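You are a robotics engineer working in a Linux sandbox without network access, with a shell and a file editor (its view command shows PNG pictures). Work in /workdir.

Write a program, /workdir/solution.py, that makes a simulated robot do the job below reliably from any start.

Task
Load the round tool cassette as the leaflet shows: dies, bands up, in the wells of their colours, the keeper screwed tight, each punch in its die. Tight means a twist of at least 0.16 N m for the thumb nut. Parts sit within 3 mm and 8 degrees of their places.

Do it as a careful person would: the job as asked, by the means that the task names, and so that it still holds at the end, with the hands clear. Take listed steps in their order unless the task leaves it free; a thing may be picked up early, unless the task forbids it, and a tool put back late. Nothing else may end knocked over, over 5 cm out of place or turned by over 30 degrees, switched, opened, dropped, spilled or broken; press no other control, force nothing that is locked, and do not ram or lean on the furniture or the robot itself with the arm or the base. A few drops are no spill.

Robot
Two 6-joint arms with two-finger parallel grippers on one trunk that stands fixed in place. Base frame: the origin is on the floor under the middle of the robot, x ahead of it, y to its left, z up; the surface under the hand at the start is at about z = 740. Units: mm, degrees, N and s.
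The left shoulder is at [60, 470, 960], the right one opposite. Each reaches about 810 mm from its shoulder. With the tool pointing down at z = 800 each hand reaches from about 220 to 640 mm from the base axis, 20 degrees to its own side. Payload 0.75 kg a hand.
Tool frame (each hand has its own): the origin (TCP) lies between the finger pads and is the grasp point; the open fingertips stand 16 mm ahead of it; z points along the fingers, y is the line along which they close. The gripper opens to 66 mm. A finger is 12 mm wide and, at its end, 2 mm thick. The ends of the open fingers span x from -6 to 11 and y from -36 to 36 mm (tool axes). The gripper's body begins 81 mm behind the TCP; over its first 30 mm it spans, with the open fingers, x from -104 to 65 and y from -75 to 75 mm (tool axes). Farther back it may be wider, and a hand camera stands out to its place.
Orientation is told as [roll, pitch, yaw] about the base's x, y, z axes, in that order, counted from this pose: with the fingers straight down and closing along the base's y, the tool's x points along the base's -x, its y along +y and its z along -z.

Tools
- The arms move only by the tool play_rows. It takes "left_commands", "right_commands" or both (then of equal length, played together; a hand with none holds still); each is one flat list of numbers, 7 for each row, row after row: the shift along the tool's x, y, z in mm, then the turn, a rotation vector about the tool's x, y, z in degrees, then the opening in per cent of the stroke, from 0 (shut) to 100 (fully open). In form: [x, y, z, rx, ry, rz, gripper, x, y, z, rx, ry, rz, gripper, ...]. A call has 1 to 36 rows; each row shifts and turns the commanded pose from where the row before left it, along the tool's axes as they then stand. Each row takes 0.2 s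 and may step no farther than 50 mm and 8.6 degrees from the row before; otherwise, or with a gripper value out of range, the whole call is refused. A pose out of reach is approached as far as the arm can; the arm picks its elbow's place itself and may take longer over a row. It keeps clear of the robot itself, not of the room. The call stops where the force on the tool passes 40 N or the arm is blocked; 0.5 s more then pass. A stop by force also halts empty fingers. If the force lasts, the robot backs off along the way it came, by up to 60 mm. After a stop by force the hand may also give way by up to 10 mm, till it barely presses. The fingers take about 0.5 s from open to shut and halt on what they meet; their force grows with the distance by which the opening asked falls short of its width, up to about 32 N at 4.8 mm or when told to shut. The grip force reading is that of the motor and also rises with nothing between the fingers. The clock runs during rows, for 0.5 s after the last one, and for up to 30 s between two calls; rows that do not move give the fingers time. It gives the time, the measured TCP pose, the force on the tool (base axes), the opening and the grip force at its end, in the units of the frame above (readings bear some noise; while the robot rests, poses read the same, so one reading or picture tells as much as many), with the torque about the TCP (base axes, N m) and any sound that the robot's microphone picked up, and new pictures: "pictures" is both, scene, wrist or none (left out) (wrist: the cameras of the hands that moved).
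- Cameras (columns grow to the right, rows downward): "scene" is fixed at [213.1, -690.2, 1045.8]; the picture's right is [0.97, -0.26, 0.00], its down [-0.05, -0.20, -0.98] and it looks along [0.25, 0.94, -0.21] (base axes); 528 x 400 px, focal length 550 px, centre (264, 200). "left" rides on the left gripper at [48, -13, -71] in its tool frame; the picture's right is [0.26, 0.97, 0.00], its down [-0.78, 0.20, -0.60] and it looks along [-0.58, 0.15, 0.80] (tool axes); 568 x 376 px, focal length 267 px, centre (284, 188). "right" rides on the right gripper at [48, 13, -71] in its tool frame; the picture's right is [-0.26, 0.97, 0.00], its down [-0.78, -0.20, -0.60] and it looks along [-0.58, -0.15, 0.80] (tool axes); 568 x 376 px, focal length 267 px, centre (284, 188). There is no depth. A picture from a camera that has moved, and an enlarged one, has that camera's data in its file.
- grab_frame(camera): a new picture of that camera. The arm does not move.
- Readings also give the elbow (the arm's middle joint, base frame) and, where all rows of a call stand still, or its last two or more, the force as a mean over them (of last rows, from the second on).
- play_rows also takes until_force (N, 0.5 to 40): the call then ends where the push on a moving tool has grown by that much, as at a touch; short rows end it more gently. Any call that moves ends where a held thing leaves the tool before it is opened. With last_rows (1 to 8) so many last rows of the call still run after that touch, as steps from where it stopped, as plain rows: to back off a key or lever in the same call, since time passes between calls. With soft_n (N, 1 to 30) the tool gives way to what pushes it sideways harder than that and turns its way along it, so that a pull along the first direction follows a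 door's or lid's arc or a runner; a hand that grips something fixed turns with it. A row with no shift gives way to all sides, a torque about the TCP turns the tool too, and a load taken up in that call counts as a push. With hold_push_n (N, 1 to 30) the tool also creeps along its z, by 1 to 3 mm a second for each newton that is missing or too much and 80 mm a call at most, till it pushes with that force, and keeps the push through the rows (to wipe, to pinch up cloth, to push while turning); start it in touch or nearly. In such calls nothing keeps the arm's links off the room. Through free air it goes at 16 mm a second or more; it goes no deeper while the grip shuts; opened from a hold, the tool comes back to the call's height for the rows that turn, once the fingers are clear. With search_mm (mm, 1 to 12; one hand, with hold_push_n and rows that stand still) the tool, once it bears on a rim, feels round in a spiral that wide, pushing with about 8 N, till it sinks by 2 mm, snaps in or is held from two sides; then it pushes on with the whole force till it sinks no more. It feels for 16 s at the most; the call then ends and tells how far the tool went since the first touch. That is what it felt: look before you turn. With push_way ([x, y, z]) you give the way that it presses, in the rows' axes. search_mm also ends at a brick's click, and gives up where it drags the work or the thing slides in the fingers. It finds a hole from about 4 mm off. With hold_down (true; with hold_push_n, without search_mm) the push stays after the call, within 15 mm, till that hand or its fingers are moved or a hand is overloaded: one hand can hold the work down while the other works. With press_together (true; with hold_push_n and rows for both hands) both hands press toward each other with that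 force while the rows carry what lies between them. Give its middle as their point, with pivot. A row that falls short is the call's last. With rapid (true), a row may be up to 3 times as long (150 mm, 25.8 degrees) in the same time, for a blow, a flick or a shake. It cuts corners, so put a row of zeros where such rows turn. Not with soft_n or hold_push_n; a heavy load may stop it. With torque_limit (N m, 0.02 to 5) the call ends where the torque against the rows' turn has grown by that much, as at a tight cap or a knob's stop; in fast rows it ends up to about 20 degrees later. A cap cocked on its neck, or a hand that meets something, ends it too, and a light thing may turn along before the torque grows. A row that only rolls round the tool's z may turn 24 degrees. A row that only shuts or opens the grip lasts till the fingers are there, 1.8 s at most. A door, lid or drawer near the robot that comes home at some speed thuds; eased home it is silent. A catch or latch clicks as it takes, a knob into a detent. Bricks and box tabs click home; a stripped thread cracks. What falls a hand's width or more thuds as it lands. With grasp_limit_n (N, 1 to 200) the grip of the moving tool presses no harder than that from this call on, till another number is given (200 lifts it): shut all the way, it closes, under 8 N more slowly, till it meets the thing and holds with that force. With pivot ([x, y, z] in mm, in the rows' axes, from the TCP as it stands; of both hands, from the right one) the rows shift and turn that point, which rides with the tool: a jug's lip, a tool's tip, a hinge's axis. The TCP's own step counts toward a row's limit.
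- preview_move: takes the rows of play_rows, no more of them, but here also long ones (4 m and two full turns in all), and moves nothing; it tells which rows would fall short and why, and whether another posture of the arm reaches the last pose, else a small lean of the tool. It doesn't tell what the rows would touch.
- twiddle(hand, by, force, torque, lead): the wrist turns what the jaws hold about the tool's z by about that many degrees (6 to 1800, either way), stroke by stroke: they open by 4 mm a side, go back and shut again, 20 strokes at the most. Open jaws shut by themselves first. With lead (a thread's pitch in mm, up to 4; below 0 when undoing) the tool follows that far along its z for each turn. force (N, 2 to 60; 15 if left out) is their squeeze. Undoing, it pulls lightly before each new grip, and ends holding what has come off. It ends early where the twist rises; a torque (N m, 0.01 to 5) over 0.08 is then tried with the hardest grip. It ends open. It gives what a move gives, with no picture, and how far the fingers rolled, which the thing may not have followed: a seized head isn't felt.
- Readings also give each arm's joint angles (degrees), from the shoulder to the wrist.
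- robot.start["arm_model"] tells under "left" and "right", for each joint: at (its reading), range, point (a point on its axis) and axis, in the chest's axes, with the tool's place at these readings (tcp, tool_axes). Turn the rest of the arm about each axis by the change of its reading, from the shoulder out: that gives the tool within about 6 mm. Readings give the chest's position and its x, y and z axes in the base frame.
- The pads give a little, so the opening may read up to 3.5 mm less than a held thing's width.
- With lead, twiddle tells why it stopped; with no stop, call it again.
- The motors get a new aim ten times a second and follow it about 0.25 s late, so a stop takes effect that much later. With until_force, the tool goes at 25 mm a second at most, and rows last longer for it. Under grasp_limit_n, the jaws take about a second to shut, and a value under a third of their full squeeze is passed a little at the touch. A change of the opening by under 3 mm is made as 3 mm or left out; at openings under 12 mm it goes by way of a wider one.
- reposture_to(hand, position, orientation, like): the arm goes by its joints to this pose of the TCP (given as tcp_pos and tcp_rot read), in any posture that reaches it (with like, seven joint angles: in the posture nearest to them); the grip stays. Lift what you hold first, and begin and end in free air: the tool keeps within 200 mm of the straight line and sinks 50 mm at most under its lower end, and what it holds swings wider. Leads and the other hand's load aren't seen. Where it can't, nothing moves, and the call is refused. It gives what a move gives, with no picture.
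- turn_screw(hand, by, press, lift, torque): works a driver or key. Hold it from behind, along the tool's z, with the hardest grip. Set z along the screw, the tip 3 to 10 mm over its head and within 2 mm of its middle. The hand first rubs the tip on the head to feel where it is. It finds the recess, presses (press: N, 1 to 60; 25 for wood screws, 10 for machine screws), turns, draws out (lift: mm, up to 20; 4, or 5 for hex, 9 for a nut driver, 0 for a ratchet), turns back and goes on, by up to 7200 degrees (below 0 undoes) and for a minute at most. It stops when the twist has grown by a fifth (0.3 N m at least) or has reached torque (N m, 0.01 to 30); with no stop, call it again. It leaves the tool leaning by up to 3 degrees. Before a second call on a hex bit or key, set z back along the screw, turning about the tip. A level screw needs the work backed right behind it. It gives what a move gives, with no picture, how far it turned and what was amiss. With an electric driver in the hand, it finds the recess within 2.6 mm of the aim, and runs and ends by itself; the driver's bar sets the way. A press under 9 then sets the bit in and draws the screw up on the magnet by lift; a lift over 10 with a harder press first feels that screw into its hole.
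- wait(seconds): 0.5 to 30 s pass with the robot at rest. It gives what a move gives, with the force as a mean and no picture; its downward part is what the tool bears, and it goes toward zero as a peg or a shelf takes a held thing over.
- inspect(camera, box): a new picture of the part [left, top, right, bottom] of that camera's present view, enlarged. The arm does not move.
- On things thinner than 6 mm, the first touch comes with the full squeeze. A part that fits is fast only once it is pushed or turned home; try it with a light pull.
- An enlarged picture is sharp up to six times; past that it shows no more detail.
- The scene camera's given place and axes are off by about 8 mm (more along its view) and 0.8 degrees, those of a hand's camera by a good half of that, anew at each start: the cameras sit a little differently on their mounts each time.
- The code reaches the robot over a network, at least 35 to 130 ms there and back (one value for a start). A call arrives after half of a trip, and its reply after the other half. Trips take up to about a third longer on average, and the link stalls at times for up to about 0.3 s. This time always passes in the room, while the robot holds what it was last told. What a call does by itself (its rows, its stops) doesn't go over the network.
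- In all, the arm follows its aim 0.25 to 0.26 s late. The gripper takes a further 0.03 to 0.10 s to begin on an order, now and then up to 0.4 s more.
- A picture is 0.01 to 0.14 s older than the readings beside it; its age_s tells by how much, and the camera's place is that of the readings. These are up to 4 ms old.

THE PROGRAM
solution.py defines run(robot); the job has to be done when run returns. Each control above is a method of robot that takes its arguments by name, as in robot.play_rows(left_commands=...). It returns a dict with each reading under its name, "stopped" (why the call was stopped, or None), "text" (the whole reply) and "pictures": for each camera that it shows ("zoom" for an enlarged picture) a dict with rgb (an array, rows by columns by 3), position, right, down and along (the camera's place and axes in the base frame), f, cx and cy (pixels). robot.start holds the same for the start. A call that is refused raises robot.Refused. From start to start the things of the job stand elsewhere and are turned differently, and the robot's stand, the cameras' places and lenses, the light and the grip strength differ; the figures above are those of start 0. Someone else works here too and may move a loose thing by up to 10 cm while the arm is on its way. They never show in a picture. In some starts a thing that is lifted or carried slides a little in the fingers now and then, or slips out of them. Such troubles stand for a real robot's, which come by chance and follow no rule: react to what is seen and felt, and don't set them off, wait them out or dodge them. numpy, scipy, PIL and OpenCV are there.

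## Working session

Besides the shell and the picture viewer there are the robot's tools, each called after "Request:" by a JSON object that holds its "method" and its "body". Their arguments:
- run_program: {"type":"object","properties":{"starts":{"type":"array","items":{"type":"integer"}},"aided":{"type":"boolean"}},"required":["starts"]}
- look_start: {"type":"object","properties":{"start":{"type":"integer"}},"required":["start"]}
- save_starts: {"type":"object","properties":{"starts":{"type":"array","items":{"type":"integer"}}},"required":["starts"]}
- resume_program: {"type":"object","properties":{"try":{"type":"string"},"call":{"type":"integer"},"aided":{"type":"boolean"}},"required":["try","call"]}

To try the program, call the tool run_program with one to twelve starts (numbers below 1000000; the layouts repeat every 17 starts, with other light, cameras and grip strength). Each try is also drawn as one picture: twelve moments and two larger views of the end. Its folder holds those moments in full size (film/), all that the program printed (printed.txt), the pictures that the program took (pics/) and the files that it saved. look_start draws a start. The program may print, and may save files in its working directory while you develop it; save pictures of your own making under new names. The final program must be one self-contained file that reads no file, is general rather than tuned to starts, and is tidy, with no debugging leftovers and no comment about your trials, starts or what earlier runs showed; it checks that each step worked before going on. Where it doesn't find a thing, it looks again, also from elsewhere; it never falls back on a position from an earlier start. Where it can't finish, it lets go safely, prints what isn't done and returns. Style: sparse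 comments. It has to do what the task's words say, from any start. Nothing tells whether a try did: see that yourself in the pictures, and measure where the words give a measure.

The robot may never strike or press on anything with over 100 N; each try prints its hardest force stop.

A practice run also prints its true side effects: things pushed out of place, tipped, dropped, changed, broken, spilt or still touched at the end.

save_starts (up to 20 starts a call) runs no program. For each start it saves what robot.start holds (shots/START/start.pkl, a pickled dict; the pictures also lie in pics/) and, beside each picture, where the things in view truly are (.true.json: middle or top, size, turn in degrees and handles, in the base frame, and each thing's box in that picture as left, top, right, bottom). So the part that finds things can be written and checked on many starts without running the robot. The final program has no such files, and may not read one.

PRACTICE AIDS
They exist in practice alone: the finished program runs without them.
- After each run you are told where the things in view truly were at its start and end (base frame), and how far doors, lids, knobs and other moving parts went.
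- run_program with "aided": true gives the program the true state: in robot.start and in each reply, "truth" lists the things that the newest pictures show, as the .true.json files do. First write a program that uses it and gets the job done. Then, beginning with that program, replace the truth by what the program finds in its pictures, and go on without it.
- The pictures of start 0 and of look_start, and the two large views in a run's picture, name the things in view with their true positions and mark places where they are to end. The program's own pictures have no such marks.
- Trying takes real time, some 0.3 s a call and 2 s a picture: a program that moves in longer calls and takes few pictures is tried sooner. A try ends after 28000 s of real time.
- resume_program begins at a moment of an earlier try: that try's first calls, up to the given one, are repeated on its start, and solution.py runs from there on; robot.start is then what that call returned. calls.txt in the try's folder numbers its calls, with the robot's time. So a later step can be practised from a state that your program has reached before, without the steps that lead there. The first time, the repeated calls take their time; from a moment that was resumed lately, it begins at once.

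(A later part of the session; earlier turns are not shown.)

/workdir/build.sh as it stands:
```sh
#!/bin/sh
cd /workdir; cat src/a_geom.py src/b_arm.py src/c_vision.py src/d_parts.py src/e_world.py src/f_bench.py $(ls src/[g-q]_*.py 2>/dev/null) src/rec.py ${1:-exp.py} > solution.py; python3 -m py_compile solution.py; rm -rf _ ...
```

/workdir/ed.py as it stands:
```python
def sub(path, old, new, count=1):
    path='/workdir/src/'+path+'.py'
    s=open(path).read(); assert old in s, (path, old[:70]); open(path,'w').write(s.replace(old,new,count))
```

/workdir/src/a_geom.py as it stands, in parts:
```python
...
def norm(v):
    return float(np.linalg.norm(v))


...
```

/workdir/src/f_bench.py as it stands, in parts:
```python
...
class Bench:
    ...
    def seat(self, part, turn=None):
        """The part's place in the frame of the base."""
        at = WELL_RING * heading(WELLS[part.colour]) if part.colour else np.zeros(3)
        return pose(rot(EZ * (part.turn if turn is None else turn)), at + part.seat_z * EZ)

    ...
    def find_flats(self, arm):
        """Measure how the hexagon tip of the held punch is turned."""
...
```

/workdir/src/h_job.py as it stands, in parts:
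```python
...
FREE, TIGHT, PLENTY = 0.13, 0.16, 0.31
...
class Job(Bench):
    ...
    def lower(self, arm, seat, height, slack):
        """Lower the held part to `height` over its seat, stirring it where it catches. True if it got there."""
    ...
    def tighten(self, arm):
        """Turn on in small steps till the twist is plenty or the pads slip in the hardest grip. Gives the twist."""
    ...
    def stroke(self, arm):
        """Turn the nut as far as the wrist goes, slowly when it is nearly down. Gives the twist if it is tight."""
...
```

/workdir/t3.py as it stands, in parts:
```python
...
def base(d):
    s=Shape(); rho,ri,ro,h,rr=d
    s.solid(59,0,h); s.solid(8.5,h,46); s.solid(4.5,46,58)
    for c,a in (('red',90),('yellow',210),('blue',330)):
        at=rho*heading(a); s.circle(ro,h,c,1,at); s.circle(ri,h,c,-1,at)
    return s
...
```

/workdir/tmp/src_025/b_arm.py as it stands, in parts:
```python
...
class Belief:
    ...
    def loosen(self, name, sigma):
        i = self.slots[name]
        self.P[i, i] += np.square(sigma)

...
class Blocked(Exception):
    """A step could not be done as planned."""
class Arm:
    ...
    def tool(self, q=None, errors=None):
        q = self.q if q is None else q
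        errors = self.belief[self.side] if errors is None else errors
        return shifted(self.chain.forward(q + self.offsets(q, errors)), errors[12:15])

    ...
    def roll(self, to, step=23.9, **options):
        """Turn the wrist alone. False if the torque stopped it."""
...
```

```bash
cd /workdir && cat src/c_vision.py; cat lg.py
```

```text
# ---------------------------------------------------------------- pictures

TINTS = {'red': (1.0, -0.7, -0.3), 'yellow': (0.5, 0.5, -1.0), 'blue': (-0.8, -0.2, 1.0),
         'brass': (1.0, 0.0, -1.0), 'dark': (-0.33, -0.33, -0.33)}
MARGIN = 150


def has_colour(rgb, colour):
    r, g, b = np.moveaxis(rgb, -1, 0)
    warm = np.minimum(np.minimum(r, 1.7 * g), 3.2 * g - 0.6 * r)
    a, c, least = {'red': (r, g, 0.22), 'yellow': (np.minimum(r, 1.15 * g), b, 0.3), 'blue': (b, r, 0.2),
                   'brass': (warm, b, 0.18), 'wood': (warm, b, 0.1)}[colour]
    return (a - c) / (np.abs(a) + c + 25) > least


class View:
    """A picture, with `T`, the best guess of where its camera stood."""

    def __init__(self, picture, gains=(1, 1, 1)):
        self.rgb = np.asarray(picture['rgb'], np.float32) * np.float32(gains)
        self.f, self.c = picture['f'], np.array([picture['cx'], picture['cy']])
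        axes = np.array([picture['right'], picture['down'], picture['along']], float).T
        self.T = pose(Rotation.from_matrix(axes).as_matrix(), picture['position'])
        self.size = np.array(self.rgb.shape[1::-1])
        self.smooth = cv2.GaussianBlur(self.rgb, (0, 0), 0.8)
        self.arm, self.blockers, self.maps = None, [], {}

    def pixel(self, Y):
        return self.f * Y[..., :2] / np.maximum(Y[..., 2:], 1e-3) + self.c

    def project(self, X):
        return self.pixel(apply(inv(self.T), X))

    def ray(self, uv):
        uv = np.asarray(uv, float)
        return np.concatenate([(uv - self.c) / self.f, np.ones(uv.shape[:-1] + (1,))], -1) @ self.T[:3, :3].T

    def on_level(self, uv, z):
        d = self.ray(uv)
        return self.T[:3, 3] + d * ((z - self.T[2, 3]) / np.minimum(d[..., 2:], -1e-3))

    def inside(self, uv, margin=2):
        return np.all((uv > margin) & (uv < self.size - margin), axis=-1)

    def colours(self, uv):
        grid = (uv.reshape(-1, uv.shape[-2], 2) - 0.5).astype(np.float32)
        found = cv2.remap(self.smooth, grid, None, cv2.INTER_LINEAR, borderMode=cv2.BORDER_REPLICATE)
        return found.reshape(uv.shape[:-1] + (3,))

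    def edge_map(self, scale, angle, tint):
        """Where the picture, shrunk by `scale`, has edges that face one of 16 ways; with a margin all round."""
        if scale not in self.maps:
            small = cv2.resize(self.rgb, None, fx=scale, fy=scale, interpolation=cv2.INTER_AREA)
            small = cv2.GaussianBlur(small, (0, 0), 0.9)
            level = small.mean(2, keepdims=True) + 40
            self.maps[scale] = [cv2.Sobel(small, cv2.CV_32F, i, 1 - i, scale=0.125) / level for i in (1, 0)]
        key = (scale, angle if any(tint) else angle % 8, tint)
        if key not in self.maps:
            (gx, gy), c, s = self.maps[scale], math.cos(angle * np.pi / 8), math.sin(angle * np.pi / 8)
            across, lengthwise = c * gx + s * gy, c * gy - s * gx
            if any(tint):
                g = across @ np.float32(tint) - 0.8 * np.abs(lengthwise @ np.float32(tint))
            else:
                g = (np.abs(across) - 0.8 * np.abs(lengthwise)) @ np.full(3, 1 / 3, np.float32)
            g = np.maximum(g, 0) ** 2
            self.maps[key] = np.pad(cv2.dilate(g / (g + 0.03 ** 2), np.ones((2, 2))), MARGIN)
        return self.maps[key]

    def patches(self, colour, small, large):
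        """Pixels in the middle of patches of this colour whose size (square mm, on the table) is in this range."""
        mask = cv2.morphologyEx(np.uint8(has_colour(self.smooth, colour)), cv2.MORPH_CLOSE, np.ones((3, 3)))
        _, _, stats, middles = cv2.connectedComponentsWithStats(mask)
        depth = apply(inv(self.T), self.on_level(middles[1:], TABLE + 20))[:, 2]
        size = stats[1:, cv2.CC_STAT_AREA] * (depth / self.f) ** 2
        return middles[1:][(small < size) & (size < large)] + 0.5

    def on_mat(self, at, radius):
        """Whether a bluish or green mat shows round this place, as it does not on the leaflet."""
        ring = np.array([(radius + more) * heading(a) for more in (8, 18, 28) for a in range(0, 360, 15)])
        uv = self.project(ring + (*at[:2], TABLE))
        colours = self.colours(uv)
        colours = colours[self.inside(uv) & (colours.mean(1) > 45)]
        r, g, b = (colours / (colours.mean(1, keepdims=True) + 10)).T
        return np.sum(((0.075 < b - r) & (b - r < 0.3)) | (g - np.maximum(r, b) > 0.04)) > 0.25 * len(r)

    def open_to(self, Y):
        """Which points (camera frame) lie in the picture with nothing known before them."""
        seen = (Y[:, 2] > 5) & self.inside(self.pixel(Y))
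        for T, solid in self.blockers:
            back = inv(T)
            seen &= ~solid.hides(back[:3, 3], apply(back, Y))
        return seen


def white_balance(view):
    """Gains that give the mat in the middle of the table its plain bluish grey."""
    x, y = np.meshgrid(np.arange(300, 560, 6.0), np.arange(-60, 240, 6.0))
    uv = view.project(np.c_[x.ravel(), y.ravel(), np.full(x.size, TABLE)])
    u, v = uv[view.inside(uv)].astype(int).T
    pixels = view.smooth[v, u]
    pixels = pixels[pixels.mean(1) > 50]
    if len(pixels) < 30:
        return np.ones(3)
    return np.array([0.93, 0.99, 1.08]) / np.median(pixels / pixels.mean(1, keepdims=True), axis=0)


class Hull:
    """A convex solid."""

    def __init__(self, corners):
        self.planes = np.unique(ConvexHull(corners).equations.round(3), axis=0)

    def hides(self, eye, X):
        start = self.planes[:, :3] @ eye + self.planes[:, 3]
        rate = (X - eye) @ self.planes[:, :3].T
        t = -start / np.where(np.abs(rate) < 1e-9, 1e-9, rate)
        enter = np.where(rate < 0, t, 0).max(1)
        leave = np.where(rate >= 0, t, 1).min(1)
        return np.maximum(enter, 0) < np.minimum(leave, 1)


class Shape:
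    """A part: upright cylinders that hide things, and the edges that show in pictures.

    An edge is (points, tangents, tint); its tint, if any, lies to the left of its tangent."""

    def __init__(self):
        self.solids, self.edges, self.flanks = [], [], []

    def solid(self, r, low, high, at=(0, 0), bores=()):
        self.solids.append((at[0], at[1], r, low, high, bores))

    def circle(self, r, z, tint=None, way=1, at=(0, 0), weight=1.0):
        a = np.linspace(0, 2 * np.pi, int(np.clip(3.5 * r, 24, 90)), endpoint=False)
        X = np.c_[at[0] + r * np.cos(a), at[1] + r * np.sin(a), 0 * a + z]
        self.edges.append((X, way * np.c_[-np.sin(a), np.cos(a), 0 * a], tint, weight))

    def line(self, a, b, tint=None, weight=1.0):
        a, b = np.asarray(a, float), np.asarray(b, float)
        s = np.linspace(0.12, 0.88, int(np.clip(norm(b - a) / 1.5, 4, 20)))[:, None]
        self.edges.append((a + s * (b - a), np.tile(unit(b - a), (len(s), 1)), tint, weight))

    def hexagon(self, flats, z, turn=0.0, weight=1.0):
        corner = lambda k: heading(turn + 60 * k) * flats / math.sqrt(3) + z * EZ
        for k in range(6):
            self.line(corner(k), corner(k + 1), weight=weight)

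    def flank(self, r, low, high, tint=None, weight=1.0):
        self.flanks.append((np.zeros(3), r, low, high, tint, weight))

    def add(self, other, T):
        """Take in another shape that stands upright at T."""
        x, y, z = T[:3, 3]
        self.edges += [(apply(T, X), along @ T[:3, :3].T, *rest) for X, along, *rest in other.edges]
        self.flanks += [(apply(T, at), *rest) for at, *rest in other.flanks]
        self.solids += [(x + a, y + b, r, low + z, high + z, bores) for a, b, r, low, high, bores in other.solids]

    def hides(self, eye, X, grow=0.0):
        d = X - eye
        a = np.maximum((d[:, :2] ** 2).sum(1), 1e-9)
        dz = np.where(np.abs(d[:, 2]) < 1e-9, 1e-9, d[:, 2])
        hidden = np.zeros(len(X), bool)
        for x, y, r, low, high, bores in self.solids:
            o = eye[:2] - (x, y)
            b = d[:, :2] @ o
            root = np.sqrt(np.maximum(b * b - a * (o @ o - (r + grow) ** 2), 0))
            t1, t2 = (low - grow - eye[2]) / dz, (high + grow - eye[2]) / dz
            enter = np.maximum(np.maximum((-b - root) / a, np.minimum(t1, t2)), 0)
            leave = np.minimum(np.minimum((-b + root) / a, np.maximum(t1, t2)), 1)
            through = enter < leave
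            for at, width in bores:
                through &= np.maximum(*(np.linalg.norm(o + t[:, None] * d[:, :2] - at, axis=1) for t in (enter, leave))) > width
            hidden |= through
        return hidden

    def outline(self, eye):
        """The edges seen from `eye`: points, tangents, tints, weights, edge numbers."""
        edges = list(self.edges)
        for foot, r, low, high, tint, weight in self.flanks:
            far = norm((eye - foot)[:2])
            if far > r + 1:
                z = np.linspace(low + 0.5, high - 0.5, int(np.clip((high - low) / 1.5, 3, 20)))
                for side in (1, -1):
                    at = foot + r * heading(bearing(eye - foot) + side * math.degrees(math.acos(r / far)))
                    edges.append((at + z[:, None] * EZ, np.tile(side * EZ, (len(z), 1)), tint, weight))
        each = [len(e[0]) for e in edges]
        X, along = np.vstack([e[0] for e in edges]), np.vstack([e[1] for e in edges])
        tint = np.repeat([TINTS.get(e[2], (0, 0, 0)) for e in edges], each, axis=0)
        weight, number = np.repeat([e[3] for e in edges], each), np.repeat(np.arange(len(edges)), each)
        seen = ~self.hides(eye, X, -0.12)
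        return X[seen], along[seen], tint[seen], weight[seen], number[seen]


class Edges:
    """The edges found in a view near those of a shape at pose C (camera frame)."""

    def __init__(self, view, shape, C, reach):
        X, along, tint, weight, number = shape.outline(inv(C)[:3, 3])
        Y = apply(C, X)
        seen = view.open_to(Y)
        self.share = min(1.0, seen.sum() / min(0.35 * len(seen) + 1, 70))
        self.view, self.X, self.weight, self.number = view, X[seen], weight[seen], number[seen]
        if not seen.any():
            return
        Y, tint = Y[seen], tint[seen]
        self.tinted = np.abs(tint).sum(1) > 0
        self.uv = view.pixel(Y)
        tangent = unit(view.pixel(Y + 0.05 * along[seen] @ C[:3, :3].T) - self.uv)
        self.normal = np.c_[tangent[:, 1], -tangent[:, 0]]
        n = int(math.ceil(reach)) + 2
        steps = np.arange(-n, n + 1.0)
        line = self.uv[:, None] + steps[None, :, None] * self.normal[:, None]
        strip = sum(view.colours(line + k * tangent[:, None]) for k in (-1.5, 0, 1.5)) / 3
        slope = (strip[:, 2:] - strip[:, :-2]) / 2
        level = strip[:, 1:-1].mean(2) + 40
        plain = np.linalg.norm(slope, axis=2) / math.sqrt(3)
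        power = np.where(self.tinted[:, None], (slope * tint[:, None]).sum(2), plain)
        left, mid, right = power[:, :-2], power[:, 1:-1], power[:, 2:]
        peak = (mid >= left) & (mid > right) & (mid > 0) & view.inside(line[:, 2:-2])
        self.offset = steps[2:-2] + np.where(peak, 0.5 * (left - right) / np.minimum(left - 2 * mid + right, -1e-6), 0)
        strength = (mid / level[:, 1:-1]) ** 2
        self.strength = np.where(peak, strength / (strength + 0.035 ** 2), 0)

    def match(self, C, spread):
        """For each point: how far its edge lies off, how sure that is, and its place."""
        Y = apply(C, self.X)
        moved = ((self.view.pixel(Y) - self.uv) * self.normal).sum(1)
        off = self.offset - moved[:, None]
        w = self.strength ** 2 * np.exp(-0.5 * (off / spread) ** 2)
        total = w.sum(1)
        return (w * off).sum(1) / (total + 1e-9), total / (total + 0.15), Y

    def found(self, C, spread):
        if not len(self.X):
            return 0.0
        return float(np.average(self.match(C, spread)[1], weights=self.weight))

    def jacobian(self, C, Y):
        n, f = self.normal, self.view.f
        g = f / Y[:, 2:] * np.c_[n, -(n * Y[:, :2]).sum(1) / Y[:, 2]] @ C[:3, :3]
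        return np.c_[g, np.radians(np.cross(self.X, g))]


def slide(view, shape, C, reach):
    """Search the picture within `reach` mm for the shape: its best pose there, and how well it matches."""
    X, along, tint, weight, _ = shape.outline(inv(C)[:3, 3])
    Y = apply(C, X)
    depth = max(Y[:, 2].mean(), 20.0)
    scale = min(1.0, 2 ** (round(2 * math.log2(1.1 * depth / view.f)) / 2))
    uv = view.pixel(Y)
    tangent = view.pixel(Y + 0.05 * along @ C[:3, :3].T) - uv
    angle = np.round(np.arctan2(-tangent[:, 0], tangent[:, 1]) * 8 / np.pi).astype(int) % 16
    n = min(math.ceil(reach * view.f * scale / depth), MARGIN // 2)
    corner = np.floor(uv * scale).astype(int) + MARGIN - n
    usable = (Y[:, 2] > 5) & view.inside(uv, (2 - n) / scale)
    score = np.zeros((2 * n + 1, 2 * n + 1), np.float32)
    for (u, v), a, t, w in zip(*(column[usable].tolist() for column in (corner, angle, tint, weight))):
        score += w * view.edge_map(scale, a, tuple(t))[v:v + 2 * n + 1, u:u + 2 * n + 1]
    score = cv2.GaussianBlur(score / weight.sum(), (0, 0), 0.7)
    v, u = np.unravel_index(score.argmax(), score.shape) if score.any() else (n, n)
    middle = Y.mean(0)
    moved = np.r_[(view.pixel(middle) + (np.array([u, v]) - n) / scale - view.c) / view.f, 1]
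    return shifted(C, unit(moved) * norm(middle) - middle), float(score.max())


def refine(view, shape, C, prior, cov, blur=1.5):
    """Fit the shape's edges, starting at C, which may be `blur` mm off.

    Gives the pose, the information that the edges hold about it, and the share of them found."""
    stiff = np.linalg.inv(cov + 1e-6 * np.eye(6))
    mm = view.f / max(C[2, 3], 20.0)
    fine = max(0.7, 0.13 * mm)
    for spread in np.geomspace(max(blur * mm, 1.5), fine, 5):
        edges = Edges(view, shape, C, 2.5 * spread)
        if len(edges.X) < 12:
            return C, np.zeros((6, 6)), 0.0
        for _ in range(3):
            off, sure, Y = edges.match(C, spread)
            J = edges.jacobian(C, Y)
            w = sure * edges.weight * min(1.0, 120 / len(off)) / spread ** 2
            info = (J.T * w) @ J
            C = C @ twist(np.linalg.solve(info + stiff, J.T @ (w * off) - stiff @ untwist(inv(prior) @ C)))
    return C, info, edges.found(C, fine) * edges.share


def noise_of(info, C):
    """The covariance of a fit; its distance is no better than the sizes it is judged by."""
    far = np.r_[0.004 * inv(C)[:3, 3], 0, 0, 0]
    floor = np.diag(np.square([0.15, 0.15, 0.2, 0.15, 0.15, 0.25]))
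    return np.linalg.inv(info + np.diag([1e-4] * 3 + [1e-5] * 3)) + floor + np.outer(far, far)


def surprise(prior, cov, C, info):
    miss = untwist(inv(C) @ prior)
    return math.sqrt(miss @ np.linalg.solve(cov + noise_of(info, C), miss))


def locate(view, shape, prior, cov, reach, freedom):
    """The best of several fits: from the prior, from the best match within reach, and at other distances."""
    first = slide(view, shape, prior, reach)[0]
    ray = unit(first[:3, 3]) * min(math.sqrt(np.trace(freedom[:3, :3])), 5.0)
    starts = [(prior, 0.8), (first, 1.5), (first, 0.6)] + [(shifted(first, k * ray), 0.8) for k in (-1, 1) if norm(ray) > 2]
    fits = [refine(view, shape, C, C, freedom, blur) for C, blur in starts]
    return max(fits, key=lambda fit: fit[2] - 0.003 * min(surprise(prior, cov, *fit[:2]), 7) ** 2)


def spin(view, shape, C, span):
    """Turn the shape about its axis, within this span, to where its edges match best."""
    spread = max(1.0, 0.4 * view.f / C[2, 3])
    turned = [C @ pose(rot(EZ * a)) for a in np.linspace(-span / 2, span / 2, 1 + 2 * math.ceil(span / 7))]
    return max(turned, key=lambda T: Edges(view, shape, T, 2.5 * spread).found(T, spread))


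import sys,glob,re
pat=sys.argv[2] if len(sys.argv)>2 else 'TROUBLE|plan|check|tighten|tow|flats|lowered'
for d in sorted(glob.glob(f'/workdir/runs/{sys.argv[1]}*'),key=lambda d:int(d.split('start')[1])):
    print('==',d.split('/')[-1])
    for l in open(d+'/log.txt'):
        n=int(re.match(r'\[(\d+)',l)[1]) if l.startswith('[') else 0
        if len(sys.argv)>4 and not int(sys.argv[3])<=n<=int(sys.argv[4]): continue
        if re.search(pat,l) and 'state saved' not in l: print(re.sub(r' +',' ',l.rstrip()).replace('[ ','[')[:170])
```

```bash
cd /workdir && ls runs | tail -40; for r in runs/024_* runs/025_* runs/026_*; do echo $r; grep -E "lowered 2.0|hover" $r/log.txt 2>/dev/null | grep -B4 "lowered 2.0" | cut -c1-130 | tail -5; done 2>/dev/null | head -150
```

```text
016_start1
016_start13
016_start2
016_start3
017_start1
017_start13
017_start2
017_start3
018_start3
019_start3
020_start1
020_start13
020_start14
020_start3
020_start5
020_start9
021_start9
022_start9
023_start3
024_start0
024_start1
024_start4
024_start5
024_start6
024_start7
024_start8
024_start9
025_start10
025_start11
025_start12
025_start15
025_start16
025_start2
025_start20
025_start22
025_start25
025_start26
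025_start30
025_start31
026_start22
runs/024_start0
[142 173s] hover [ 0.73 -0.23 -0.18] [-0.15 -0.03  0.16]
[144 175s] hover [0.44 0.08 0.72] [-0.16 -0.04  0.27]
[186 239s] hover [ 0.75  0.8  -0.99] [ 0.   -0.03 -0.1 ]
[188 242s] hover [-0.22  0.2  -0.43] [-0.09  0.17  0.02]
[189 243s] lowered 2.0 [0.64 0.61 7.34] [2.2, -1.1, 16.5]
runs/024_start1
[177 231s] hover [-0.82  1.18 -3.4 ] [0.32 0.37 0.09]
[179 233s] hover [ 1.83 -1.99  0.34] [-0.31 -0.01 -0.2 ]
[181 236s] hover [-1.13  0.93 -0.29] [0.12 0.02 0.09]
[183 238s] hover [-0.27 -0.81 -0.09] [0.04 0.23 0.09]
[184 240s] lowered 2.0 [0.11 0.53 7.39] [-6.1, 5.7, 16.6]
runs/024_start4
[162 191s] hover [ 0.22  0.34 -0.38] [-0.31 -0.22  0.02]
[185 218s] hover [-1.64  1.63 -1.24] [ 0.38  0.07 -0.  ]
[187 221s] hover [-1.08  0.56 -0.54] [ 0.17  0.15 -0.  ]
[189 223s] hover [-0.11  0.62 -0.94] [ 0.09 -0.06 -0.  ]
[190 225s] lowered 2.0 [ 0.88 -0.39  7.74] [2.3, -2.1, 15.3]
runs/024_start5
[155 180s] hover [-0.04 -0.25 -1.3 ] [ 0.27  0.4  -0.09]
[200 236s] hover [-1.37  1.83 -2.09] [0.19 0.21 0.02]
[202 238s] hover [-1.91  1.02 -2.87] [0.16 0.35 0.12]
[204 241s] hover [ 0.3  -0.01 -1.  ] [ 0.09  0.04 -0.1 ]
[205 242s] lowered 2.0 [ 0.41 -0.28  7.69] [11.0, -9.5, 11.9]
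runs/024_start6
[123 144s] hover [-0.16  0.76 -0.91] [ 0.27  0.27 -0.19]
[145 168s] hover [ 0.4  -0.85  2.24] [-0.19 -0.1  -0.06]
[147 171s] hover [-0.9   1.22 -1.33] [ 0.01 -0.01  0.31]
[149 173s] hover [ 0.34  0.37 -0.62] [ 0.14  0.16 -0.15]
[150 175s] lowered 2.0 [0.02 0.32 7.62] [-9.1, 7.9, 7.1]
runs/024_start7
[116 132s] hover [-0.08  0.39 -0.32] [ 0.04 -0.07  0.13]
[138 160s] hover [ 0.34 -2.24  0.6 ] [-0.53 -0.13 -0.27]
[140 163s] hover [ 1.51  0.47 -0.42] [ 0.1  -0.38  0.03]
[142 165s] hover [-0.28 -0.08 -0.8 ] [-0.02 -0.09  0.13]
[143 167s] lowered 2.0 [ 0.78 -0.51  7.39] [2.8, -1.4, 15.4]
runs/024_start8
[217 279s] hover [ 0.55  0.77 -1.92] [-0.03 -0.04 -0.01]
[219 282s] hover [ 0.01 -0.98 -1.42] [-0.15  0.12 -0.02]
[221 284s] hover [-0.12 -1.31  1.37] [-0.25 -0.08 -0.02]
[223 287s] hover [-1.7   0.94 -1.4 ] [ 0.5   0.09 -0.02]
[224 288s] lowered 2.0 [ 0.86 -1.    7.5 ] [7.5, -9.5, 12.8]
runs/024_start9
[155 179s] hover [-1.55 -1.72 -0.97] [-0.16  0.18 -0.11]
[157 181s] hover [-0.25 -0.5  -0.48] [-0.16  0.19 -0.19]
[202 258s] hover [-1.68 -0.39 -1.76] [-0.1   0.56  0.03]
[204 261s] hover [-0.55  0.34 -0.78] [ 0.02 -0.13  0.21]
[205 262s] lowered 2.0 [0.26 0.54 7.36] [6.0, 10.4, 14.8]
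runs/025_start10
[210 253s] hover [-0.53  0.18 -0.19] [-0.05  0.09 -0.23]
[249 308s] hover [-1.81  0.09 -1.04] [-0.04 -0.02 -0.12]
[251 310s] hover [-1.91  0.38 -0.61] [ 0.05  0.18 -0.14]
[253 312s] hover [ 0.53 -0.26 -0.73] [0.32 0.01 0.05]
[254 314s] lowered 2.0 [0.07 0.2  7.74] [-5.3, 6.9, 12.5]
runs/025_start11
[165 198s] hover [ 1.27 -1.9   3.2 ] [-0.64 -0.47  0.15]
[167 201s] hover [-0.64 -0.75 -0.48] [ 0.08  0.37 -0.13]
[169 203s] hover [-0.01 -0.55  0.98] [-0.13 -0.02  0.01]
[207 251s] hover [ 0.   -0.28 -1.21] [ 0.11  0.06 -0.32]
[208 253s] lowered 2.0 [ 0.05 -0.04  7.34] [-0.5, -1.0, 11.4]
runs/025_start12
[125 152s] hover [-0.1   0.08 -1.19] [ 0.18  0.08 -0.1 ]
[146 176s] hover [ 0.11 -0.62  0.57] [ 0.03 -0.23  0.06]
[211 274s] hover [-0.55 -0.03 -0.32] [-0.03  0.21  0.15]
[234 302s] hover [0.35 0.42 1.02] [ 0.12  0.03 -0.12]
[235 303s] lowered 2.0 [0.34 0.12 6.76] [5.7, -4.0, 10.0]
runs/025_start15
[167 206s] hover [-0.04  0.05 -2.07] [-0.42  0.26  0.06]
[177 225s] hover [ 0.71 -0.16 -0.22] [ 0.23 -0.23 -0.06]
[179 227s] hover [-0.77 -0.22  0.38] [ 0.02  0.22 -0.1 ]
[219 286s] hover [-0.27 -0.23 -0.68] [-0.1  -0.11 -0.25]
[220 288s] lowered 2.0 [ 0.12 -0.9   7.39] [-4.3, 7.3, 9.7]
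runs/025_start16
[125 133s] hover [ 1.02  1.33 -1.04] [-0.09 -0.    0.03]
[127 135s] hover [0.39 0.3  1.07] [-0.1  -0.14 -0.27]
[147 161s] hover [ 0.06  0.21 -2.31] [ 0.1  -0.07 -0.11]
[168 186s] hover [ 0.15  0.14 -0.99] [-0.08  0.05 -0.13]
[169 188s] lowered 2.0 [-0.04 -0.6   7.6 ] [0.4, -1.0, 14.3]
runs/025_start2
[165 189s] hover [ 0.81  0.92 -1.57] [ 0.15 -0.04 -0.18]
[167 191s] hover [-0.24  0.44 -0.17] [ 0.18  0.1  -0.09]
[191 219s] hover [ 0.3  -0.76  0.01] [-0.3   0.28  0.01]
[193 221s] hover [ 0.37 -0.69  0.04] [-0.04 -0.2  -0.  ]
[194 223s] lowered 2.0 [ 0.1  -0.07  7.17] [0.6, 1.2, 13.5]
runs/025_start20
[164 197s] hover [ 0.38 -0.05  0.84] [ 0.05  0.   -0.12]
[183 222s] hover [-0.05  0.08 -0.42] [-0.18  0.19  0.02]
[221 273s] hover [1.43 0.22 0.85] [ 0.02  0.03 -0.13]
[223 276s] hover [ 0.22 -0.15 -0.15] [ 0.02  0.03 -0.13]
[224 277s] lowered 2.0 [-0.29 -0.3   6.71] [5.3, -1.4, 15.0]
runs/025_start22
runs/025_start25
[177 200s] hover [ 0.28 -0.54 -0.56] [-0.03  0.04 -0.14]
[200 234s] hover [-1.5   1.23 -2.14] [ 0.24  0.16 -0.15]
[202 236s] hover [ 0.56  0.77 -0.26] [-0.01 -0.02 -0.25]
[204 238s] hover [-0.01 -0.33 -1.26] [ 0.28 -0.06 -0.05]
[205 240s] lowered 2.0 [0.39 0.02 7.54] [2.0, -1.0, 13.6]
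runs/025_start26
[177 208s] hover [-1.25 -0.75 -1.3 ] [-0.19  0.15 -0.17]
[202 241s] hover [-0.79  0.06 -1.15] [-0.15  0.09 -0.17]
[204 243s] hover [-1.31 -0.61 -0.83] [-0.09  0.17 -0.07]
[206 245s] hover [-0.3  -0.69 -1.77] [-0.29  0.07 -0.16]
[207 247s] lowered 2.0 [0.23 0.67 7.38] [3.6, 4.5, 13.7]
runs/025_start30
[181 240s] hover [-0.08  0.09 -1.45] [0.04 0.   0.28]
[215 284s] hover [-0.42  0.98 -0.68] [ 0.1   0.06 -0.02]
[217 286s] hover [ 0.52  0.99 -0.39] [ 0.13 -0.08 -0.11]
[219 289s] hover [-0.75  0.51 -1.16] [ 0.15  0.14 -0.01]
[220 290s] lowered 2.0 [ 1.15 -1.14  6.92] [13.6, -13.6, 13.0]
runs/025_start31
runs/026_start22
[314 444s] hover [-1.63  0.54 -0.7 ] [ 0.09  0.13 -0.02]
[316 446s] hover [-0.26  1.09 -2.91] [ 0.28  0.25 -0.03]
[317 448s] lowered 2.0 [ 0.69 -2.77  7.73] [10.0, -10.7, 10.9]
[386 552s] hover [-0.63 -0.17 -0.31] [-0.34 -0.25  0.01]
[387 553s] lowered 2.0 [-2.07 -1.37  6.51] [9.4, -9.6, 12.7]
```

```bash
cd /workdir && for r in runs/024_* runs/025_* ; do echo -n "$r "; grep -A3 "lowered 2.0" $r/log.txt 2>/dev/null | grep stroke | head -1 | sed 's/  */ /g'| cut -c1-130; done 2>/dev/null; python3 lg.py 026_start22 'lowered|stroke|regrip|hover|TROUBLE|held nut' 305 420
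```

```text
runs/024_start0 [190 249s] stroke False 160 True 0.04 [-0.57 -0.8 -1.24] 29.1
runs/024_start1 [185 246s] stroke False 159 True 0.15 [-0.06 -0.88 -0.47] 29.0
runs/024_start4 [191 232s] stroke False 160 True 0.1 [-0.64 0.01 -1.31] 29.2
runs/024_start5 [206 247s] stroke False 159 True 0.12 [ 0.42 -0.06 -1.17] 29.1
runs/024_start6 [151 180s] stroke False 160 True 0.04 [ 0.4 -0.88 -0.6 ] 29.0
runs/024_start7 [144 174s] stroke False 159 True 0.06 [-1.33 0.76 -2.51] 28.9
runs/024_start8 [225 296s] stroke False 159 True 0.04 [-0.96 -0.54 -2.19] 29.1
runs/024_start9 [206 270s] stroke False 160 True 0.01 [-0.31 -0.33 -0.64] 29.0
runs/025_start10 [255 321s] stroke False 159 True 0.09 [ 0.1 -1.31 -3.72] 29.1
runs/025_start11 [209 257s] stroke False 160 True 0.07 [-0.2 -0.44 -1.47] 29.0
runs/025_start12 [236 307s] stroke False 159 True 0.05 [ 0.15 -0.63 -1.9 ] 29.2
runs/025_start15 [221 293s] stroke False 160 True 0.06 [ 0. 0.97 -0.6 ] 29.3
runs/025_start16 [170 194s] stroke False 160 True -0.02 [-0.81 0.6 -1.21] 29.0
runs/025_start2 [195 229s] stroke False 160 True 0.08 [-1.1 -0.37 -1.29] 29.3
runs/025_start20 [225 283s] stroke False 160 True 0.13 [ 0.48 0.11 -1.35] 29.1
runs/025_start22 runs/025_start25 [206 248s] stroke False 160 True 0.11 [-0.69 -0.98 -0.87] 29.1
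runs/025_start26 [208 252s] stroke False 159 True 0.07 [-0.68 -1.02 -2.22] 29.1
runs/025_start30 [221 298s] stroke False 159 True 0.1 [-1.1 0.28 -0.78] 28.9
runs/025_start31 == 026_start22
[306 435s] held nut 0.76 [-0.09 -0.12 0.12 -0.35 0.35 -0.01] gap 29.2
[309 437s] held nut 0.77 [-0.02 -0.04 -0.03 0.04 0.1 -0.02] gap 29.2
[310 439s] hover [-0.01 0.75 1.39] [-0.19 -0.18 -0. ]
[312 441s] hover [-1.19 1.05 0.1 ] [0.19 0.3 0.06]
[314 444s] hover [-1.63 0.54 -0.7 ] [0.09 0.13 -0.02]
[316 446s] hover [-0.26 1.09 -2.91] [0.28 0.25 -0.03]
[317 448s] lowered 2.0 [0.69 -2.77 7.73] [10.0, -10.7, 10.9]
[318 453s] stroke False 159 True 0.06 [-8.24 -2.62 -0.24] 29.2
[322 458s] held nut 0.27 [-9.94 -1.79 9.27 16.02 13.01 0.02] gap 44.0
[322 458s] TROUBLE the nut is not seen on the stud
[329 470s] TROUBLE the nut is not seen where it was left
[359 514s] held nut 0.81 [-0.22 1.44 -0.27 0.99 0.32 0.04] gap 28.9
[361 517s] held nut 0.8 [-0.06 -0.01 0.14 -0.01 0.06 0.01] gap 28.9
[379 545s] held nut 0.72 [-0.04 -1.21 0.17 -0.5 -0.06 -0.05] gap 29.2
[382 548s] held nut 0.75 [-0.04 0.14 -0.05 0.2 0.08 0.01] gap 29.2
[385 550s] held nut 0.75 [0.03 0.02 0.04 0.04 -0.07 0. ] gap 29.2
[386 552s] hover [-0.63 -0.17 -0.31] [-0.34 -0.25 0.01]
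[387 553s] lowered 2.0 [-2.07 -1.37 6.51] [9.4, -9.6, 12.7]
[388 560s] stroke False 159 True 0.09 [-1.64 1.49 -2.34] 29.2
[392 566s] held nut 0.79 [-1.33 0.54 4.2 -0.61 0.84 0.01] gap 44.0
[392 566s] regrip [0.17 -0.28 -1.46] [-3.71 -0.76 7.31 0.02 -0.35 157.62] [0.46 0.35 -0. ]
[395 582s] stroke False 159 True 0.11 [0.26 0.34 -3.2 ] 28.9
[399 588s] held nut 0.8 [-0.69 -1.45 3.93 -0.31 -0.03 -0. ] gap 44.0
[399 588s] regrip [-1.07 1.07 -5.36] [-3.98 -0.77 6.3 -0.02 -0.33 157.61] [0.42 0.56 0. ]
[400 590s] hover [-0.83 0.84 0.13] [0.29 0.13 -0.27]
[402 592s] hover [-0.44 2.32 -2.53] [0.2 0.3 -0.15]
[404 594s] hover [-0.3 0.83 -0.67] [0.25 0. -0.07]
[406 605s] stroke False 159 True 0.09 [0. 0.37 -1.18] 28.9
[410 610s] held nut 0.79 [1.75 -0.07 1.54 0.17 -0.12 -0.01] gap 44.0
[410 610s] regrip [0.75 1.14 -1.26] [-3.99 -1.04 5.26 -0.2 -0.23 157.73] [-0.01 -0.1 -0. ]
[411 612s] hover [1.24 -0.78 -0.88] [-0.2 -0.22 0.05]
[413 614s] hover [-0.29 0.91 -1. ] [0.25 0.22 0.02]
[415 616s] hover [-0.28 -0.46 0.13] [0.02 0.23 0.12]
[417 626s] stroke False 159 True 0.08 [-0.09 0.16 -0.89] 29.2
```

```bash
cd /workdir && cat ed.py && python3 - <<'E'
from ed import sub
sub('h_job', """        for _ in range(4):
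            if part is self.punches['yellow']:
                self.find_flats(arm)""", """        for again in range(4):
            if part is self.punches['yellow']:
                self.find_flats(arm)""")
sub('h_job', """            if part is self.nut:
                return self.lower(arm, seat(), depth - 7, 9.0)
            if self.lower(arm, seat(), depth - 8, 4.5) and self.lower(arm, seat(), part.drop - 5, 10 - part.drop / 2):
                return True
""", """            if part is self.nut:
                down = self.lower(arm, seat(), depth - 7, 9.0)
                if down and norm((arm.tool() @ arm.grasp - seat())[:2, 3]) < 1.8 + 0.4 * again:
                    return True
            elif self.lower(arm, seat(), depth - 8, 4.5) and self.lower(arm, seat(), part.drop - 5, 10 - part.drop / 2):
                return True
""")
sub('h_job', """        self.nut.state, self.nut.askew = 'askew', arm.tool() @ arm.grasp
        self.belief.loosen(self.base.name, [4, 4, 0, 6])
        for _ in range(14):
            snug = self.felt >= TIGHT
            self.felt = self.tighten(arm) if snug else self.stroke(arm)
""", """        nut, fresh = self.nut, self.nut.state == 'held'
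        nut.state, nut.askew = 'askew', arm.tool() @ arm.grasp
        self.belief.loosen(self.base.name, [4, 4, 0, 6])
        for n in range(14):
            snug = self.felt >= TIGHT
            self.felt = self.tighten(arm) if snug else self.stroke(arm)
            if fresh and not n and norm((arm.tool() @ arm.grasp - nut.askew)[:2, 3]) > 5.5:
                arm.roll(-160)
                nut.state = 'held'
                raise Blocked('the nut has slid off the stud')
""")
E
./build.sh && grep -n "self.felt" src/h_job.py
```

```text
def sub(path, old, new, count=1):
    path='/workdir/src/'+path+'.py'
    s=open(path).read(); assert old in s, (path, old[:70]); open(path,'w').write(s.replace(old,new,count))
15:        self.felt, self.tight = 0.0, False
275:            snug = self.felt >= TIGHT
276:            self.felt = self.tighten(arm) if snug else self.stroke(arm)
281:            self.tight = self.felt >= (FREE if snug else PLENTY)
283:                print(f'The wrist reads a twist of {self.felt:.2f} N m at the nut.')
```

```bash
cd /workdir && python3 - <<'E'
from ed import sub
sub('h_job', """        nut.state, nut.askew = 'askew', arm.tool() @ arm.grasp
        self.belief.loosen(self.base.name, [4, 4, 0, 6])
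""", """        nut.state, nut.askew = 'askew', arm.tool() @ arm.grasp
        self.felt = 0.0 if fresh else self.felt
        self.belief.loosen(self.base.name, [4, 4, 0, 6])
""")
E
./build.sh
```

```text
(no output)
```

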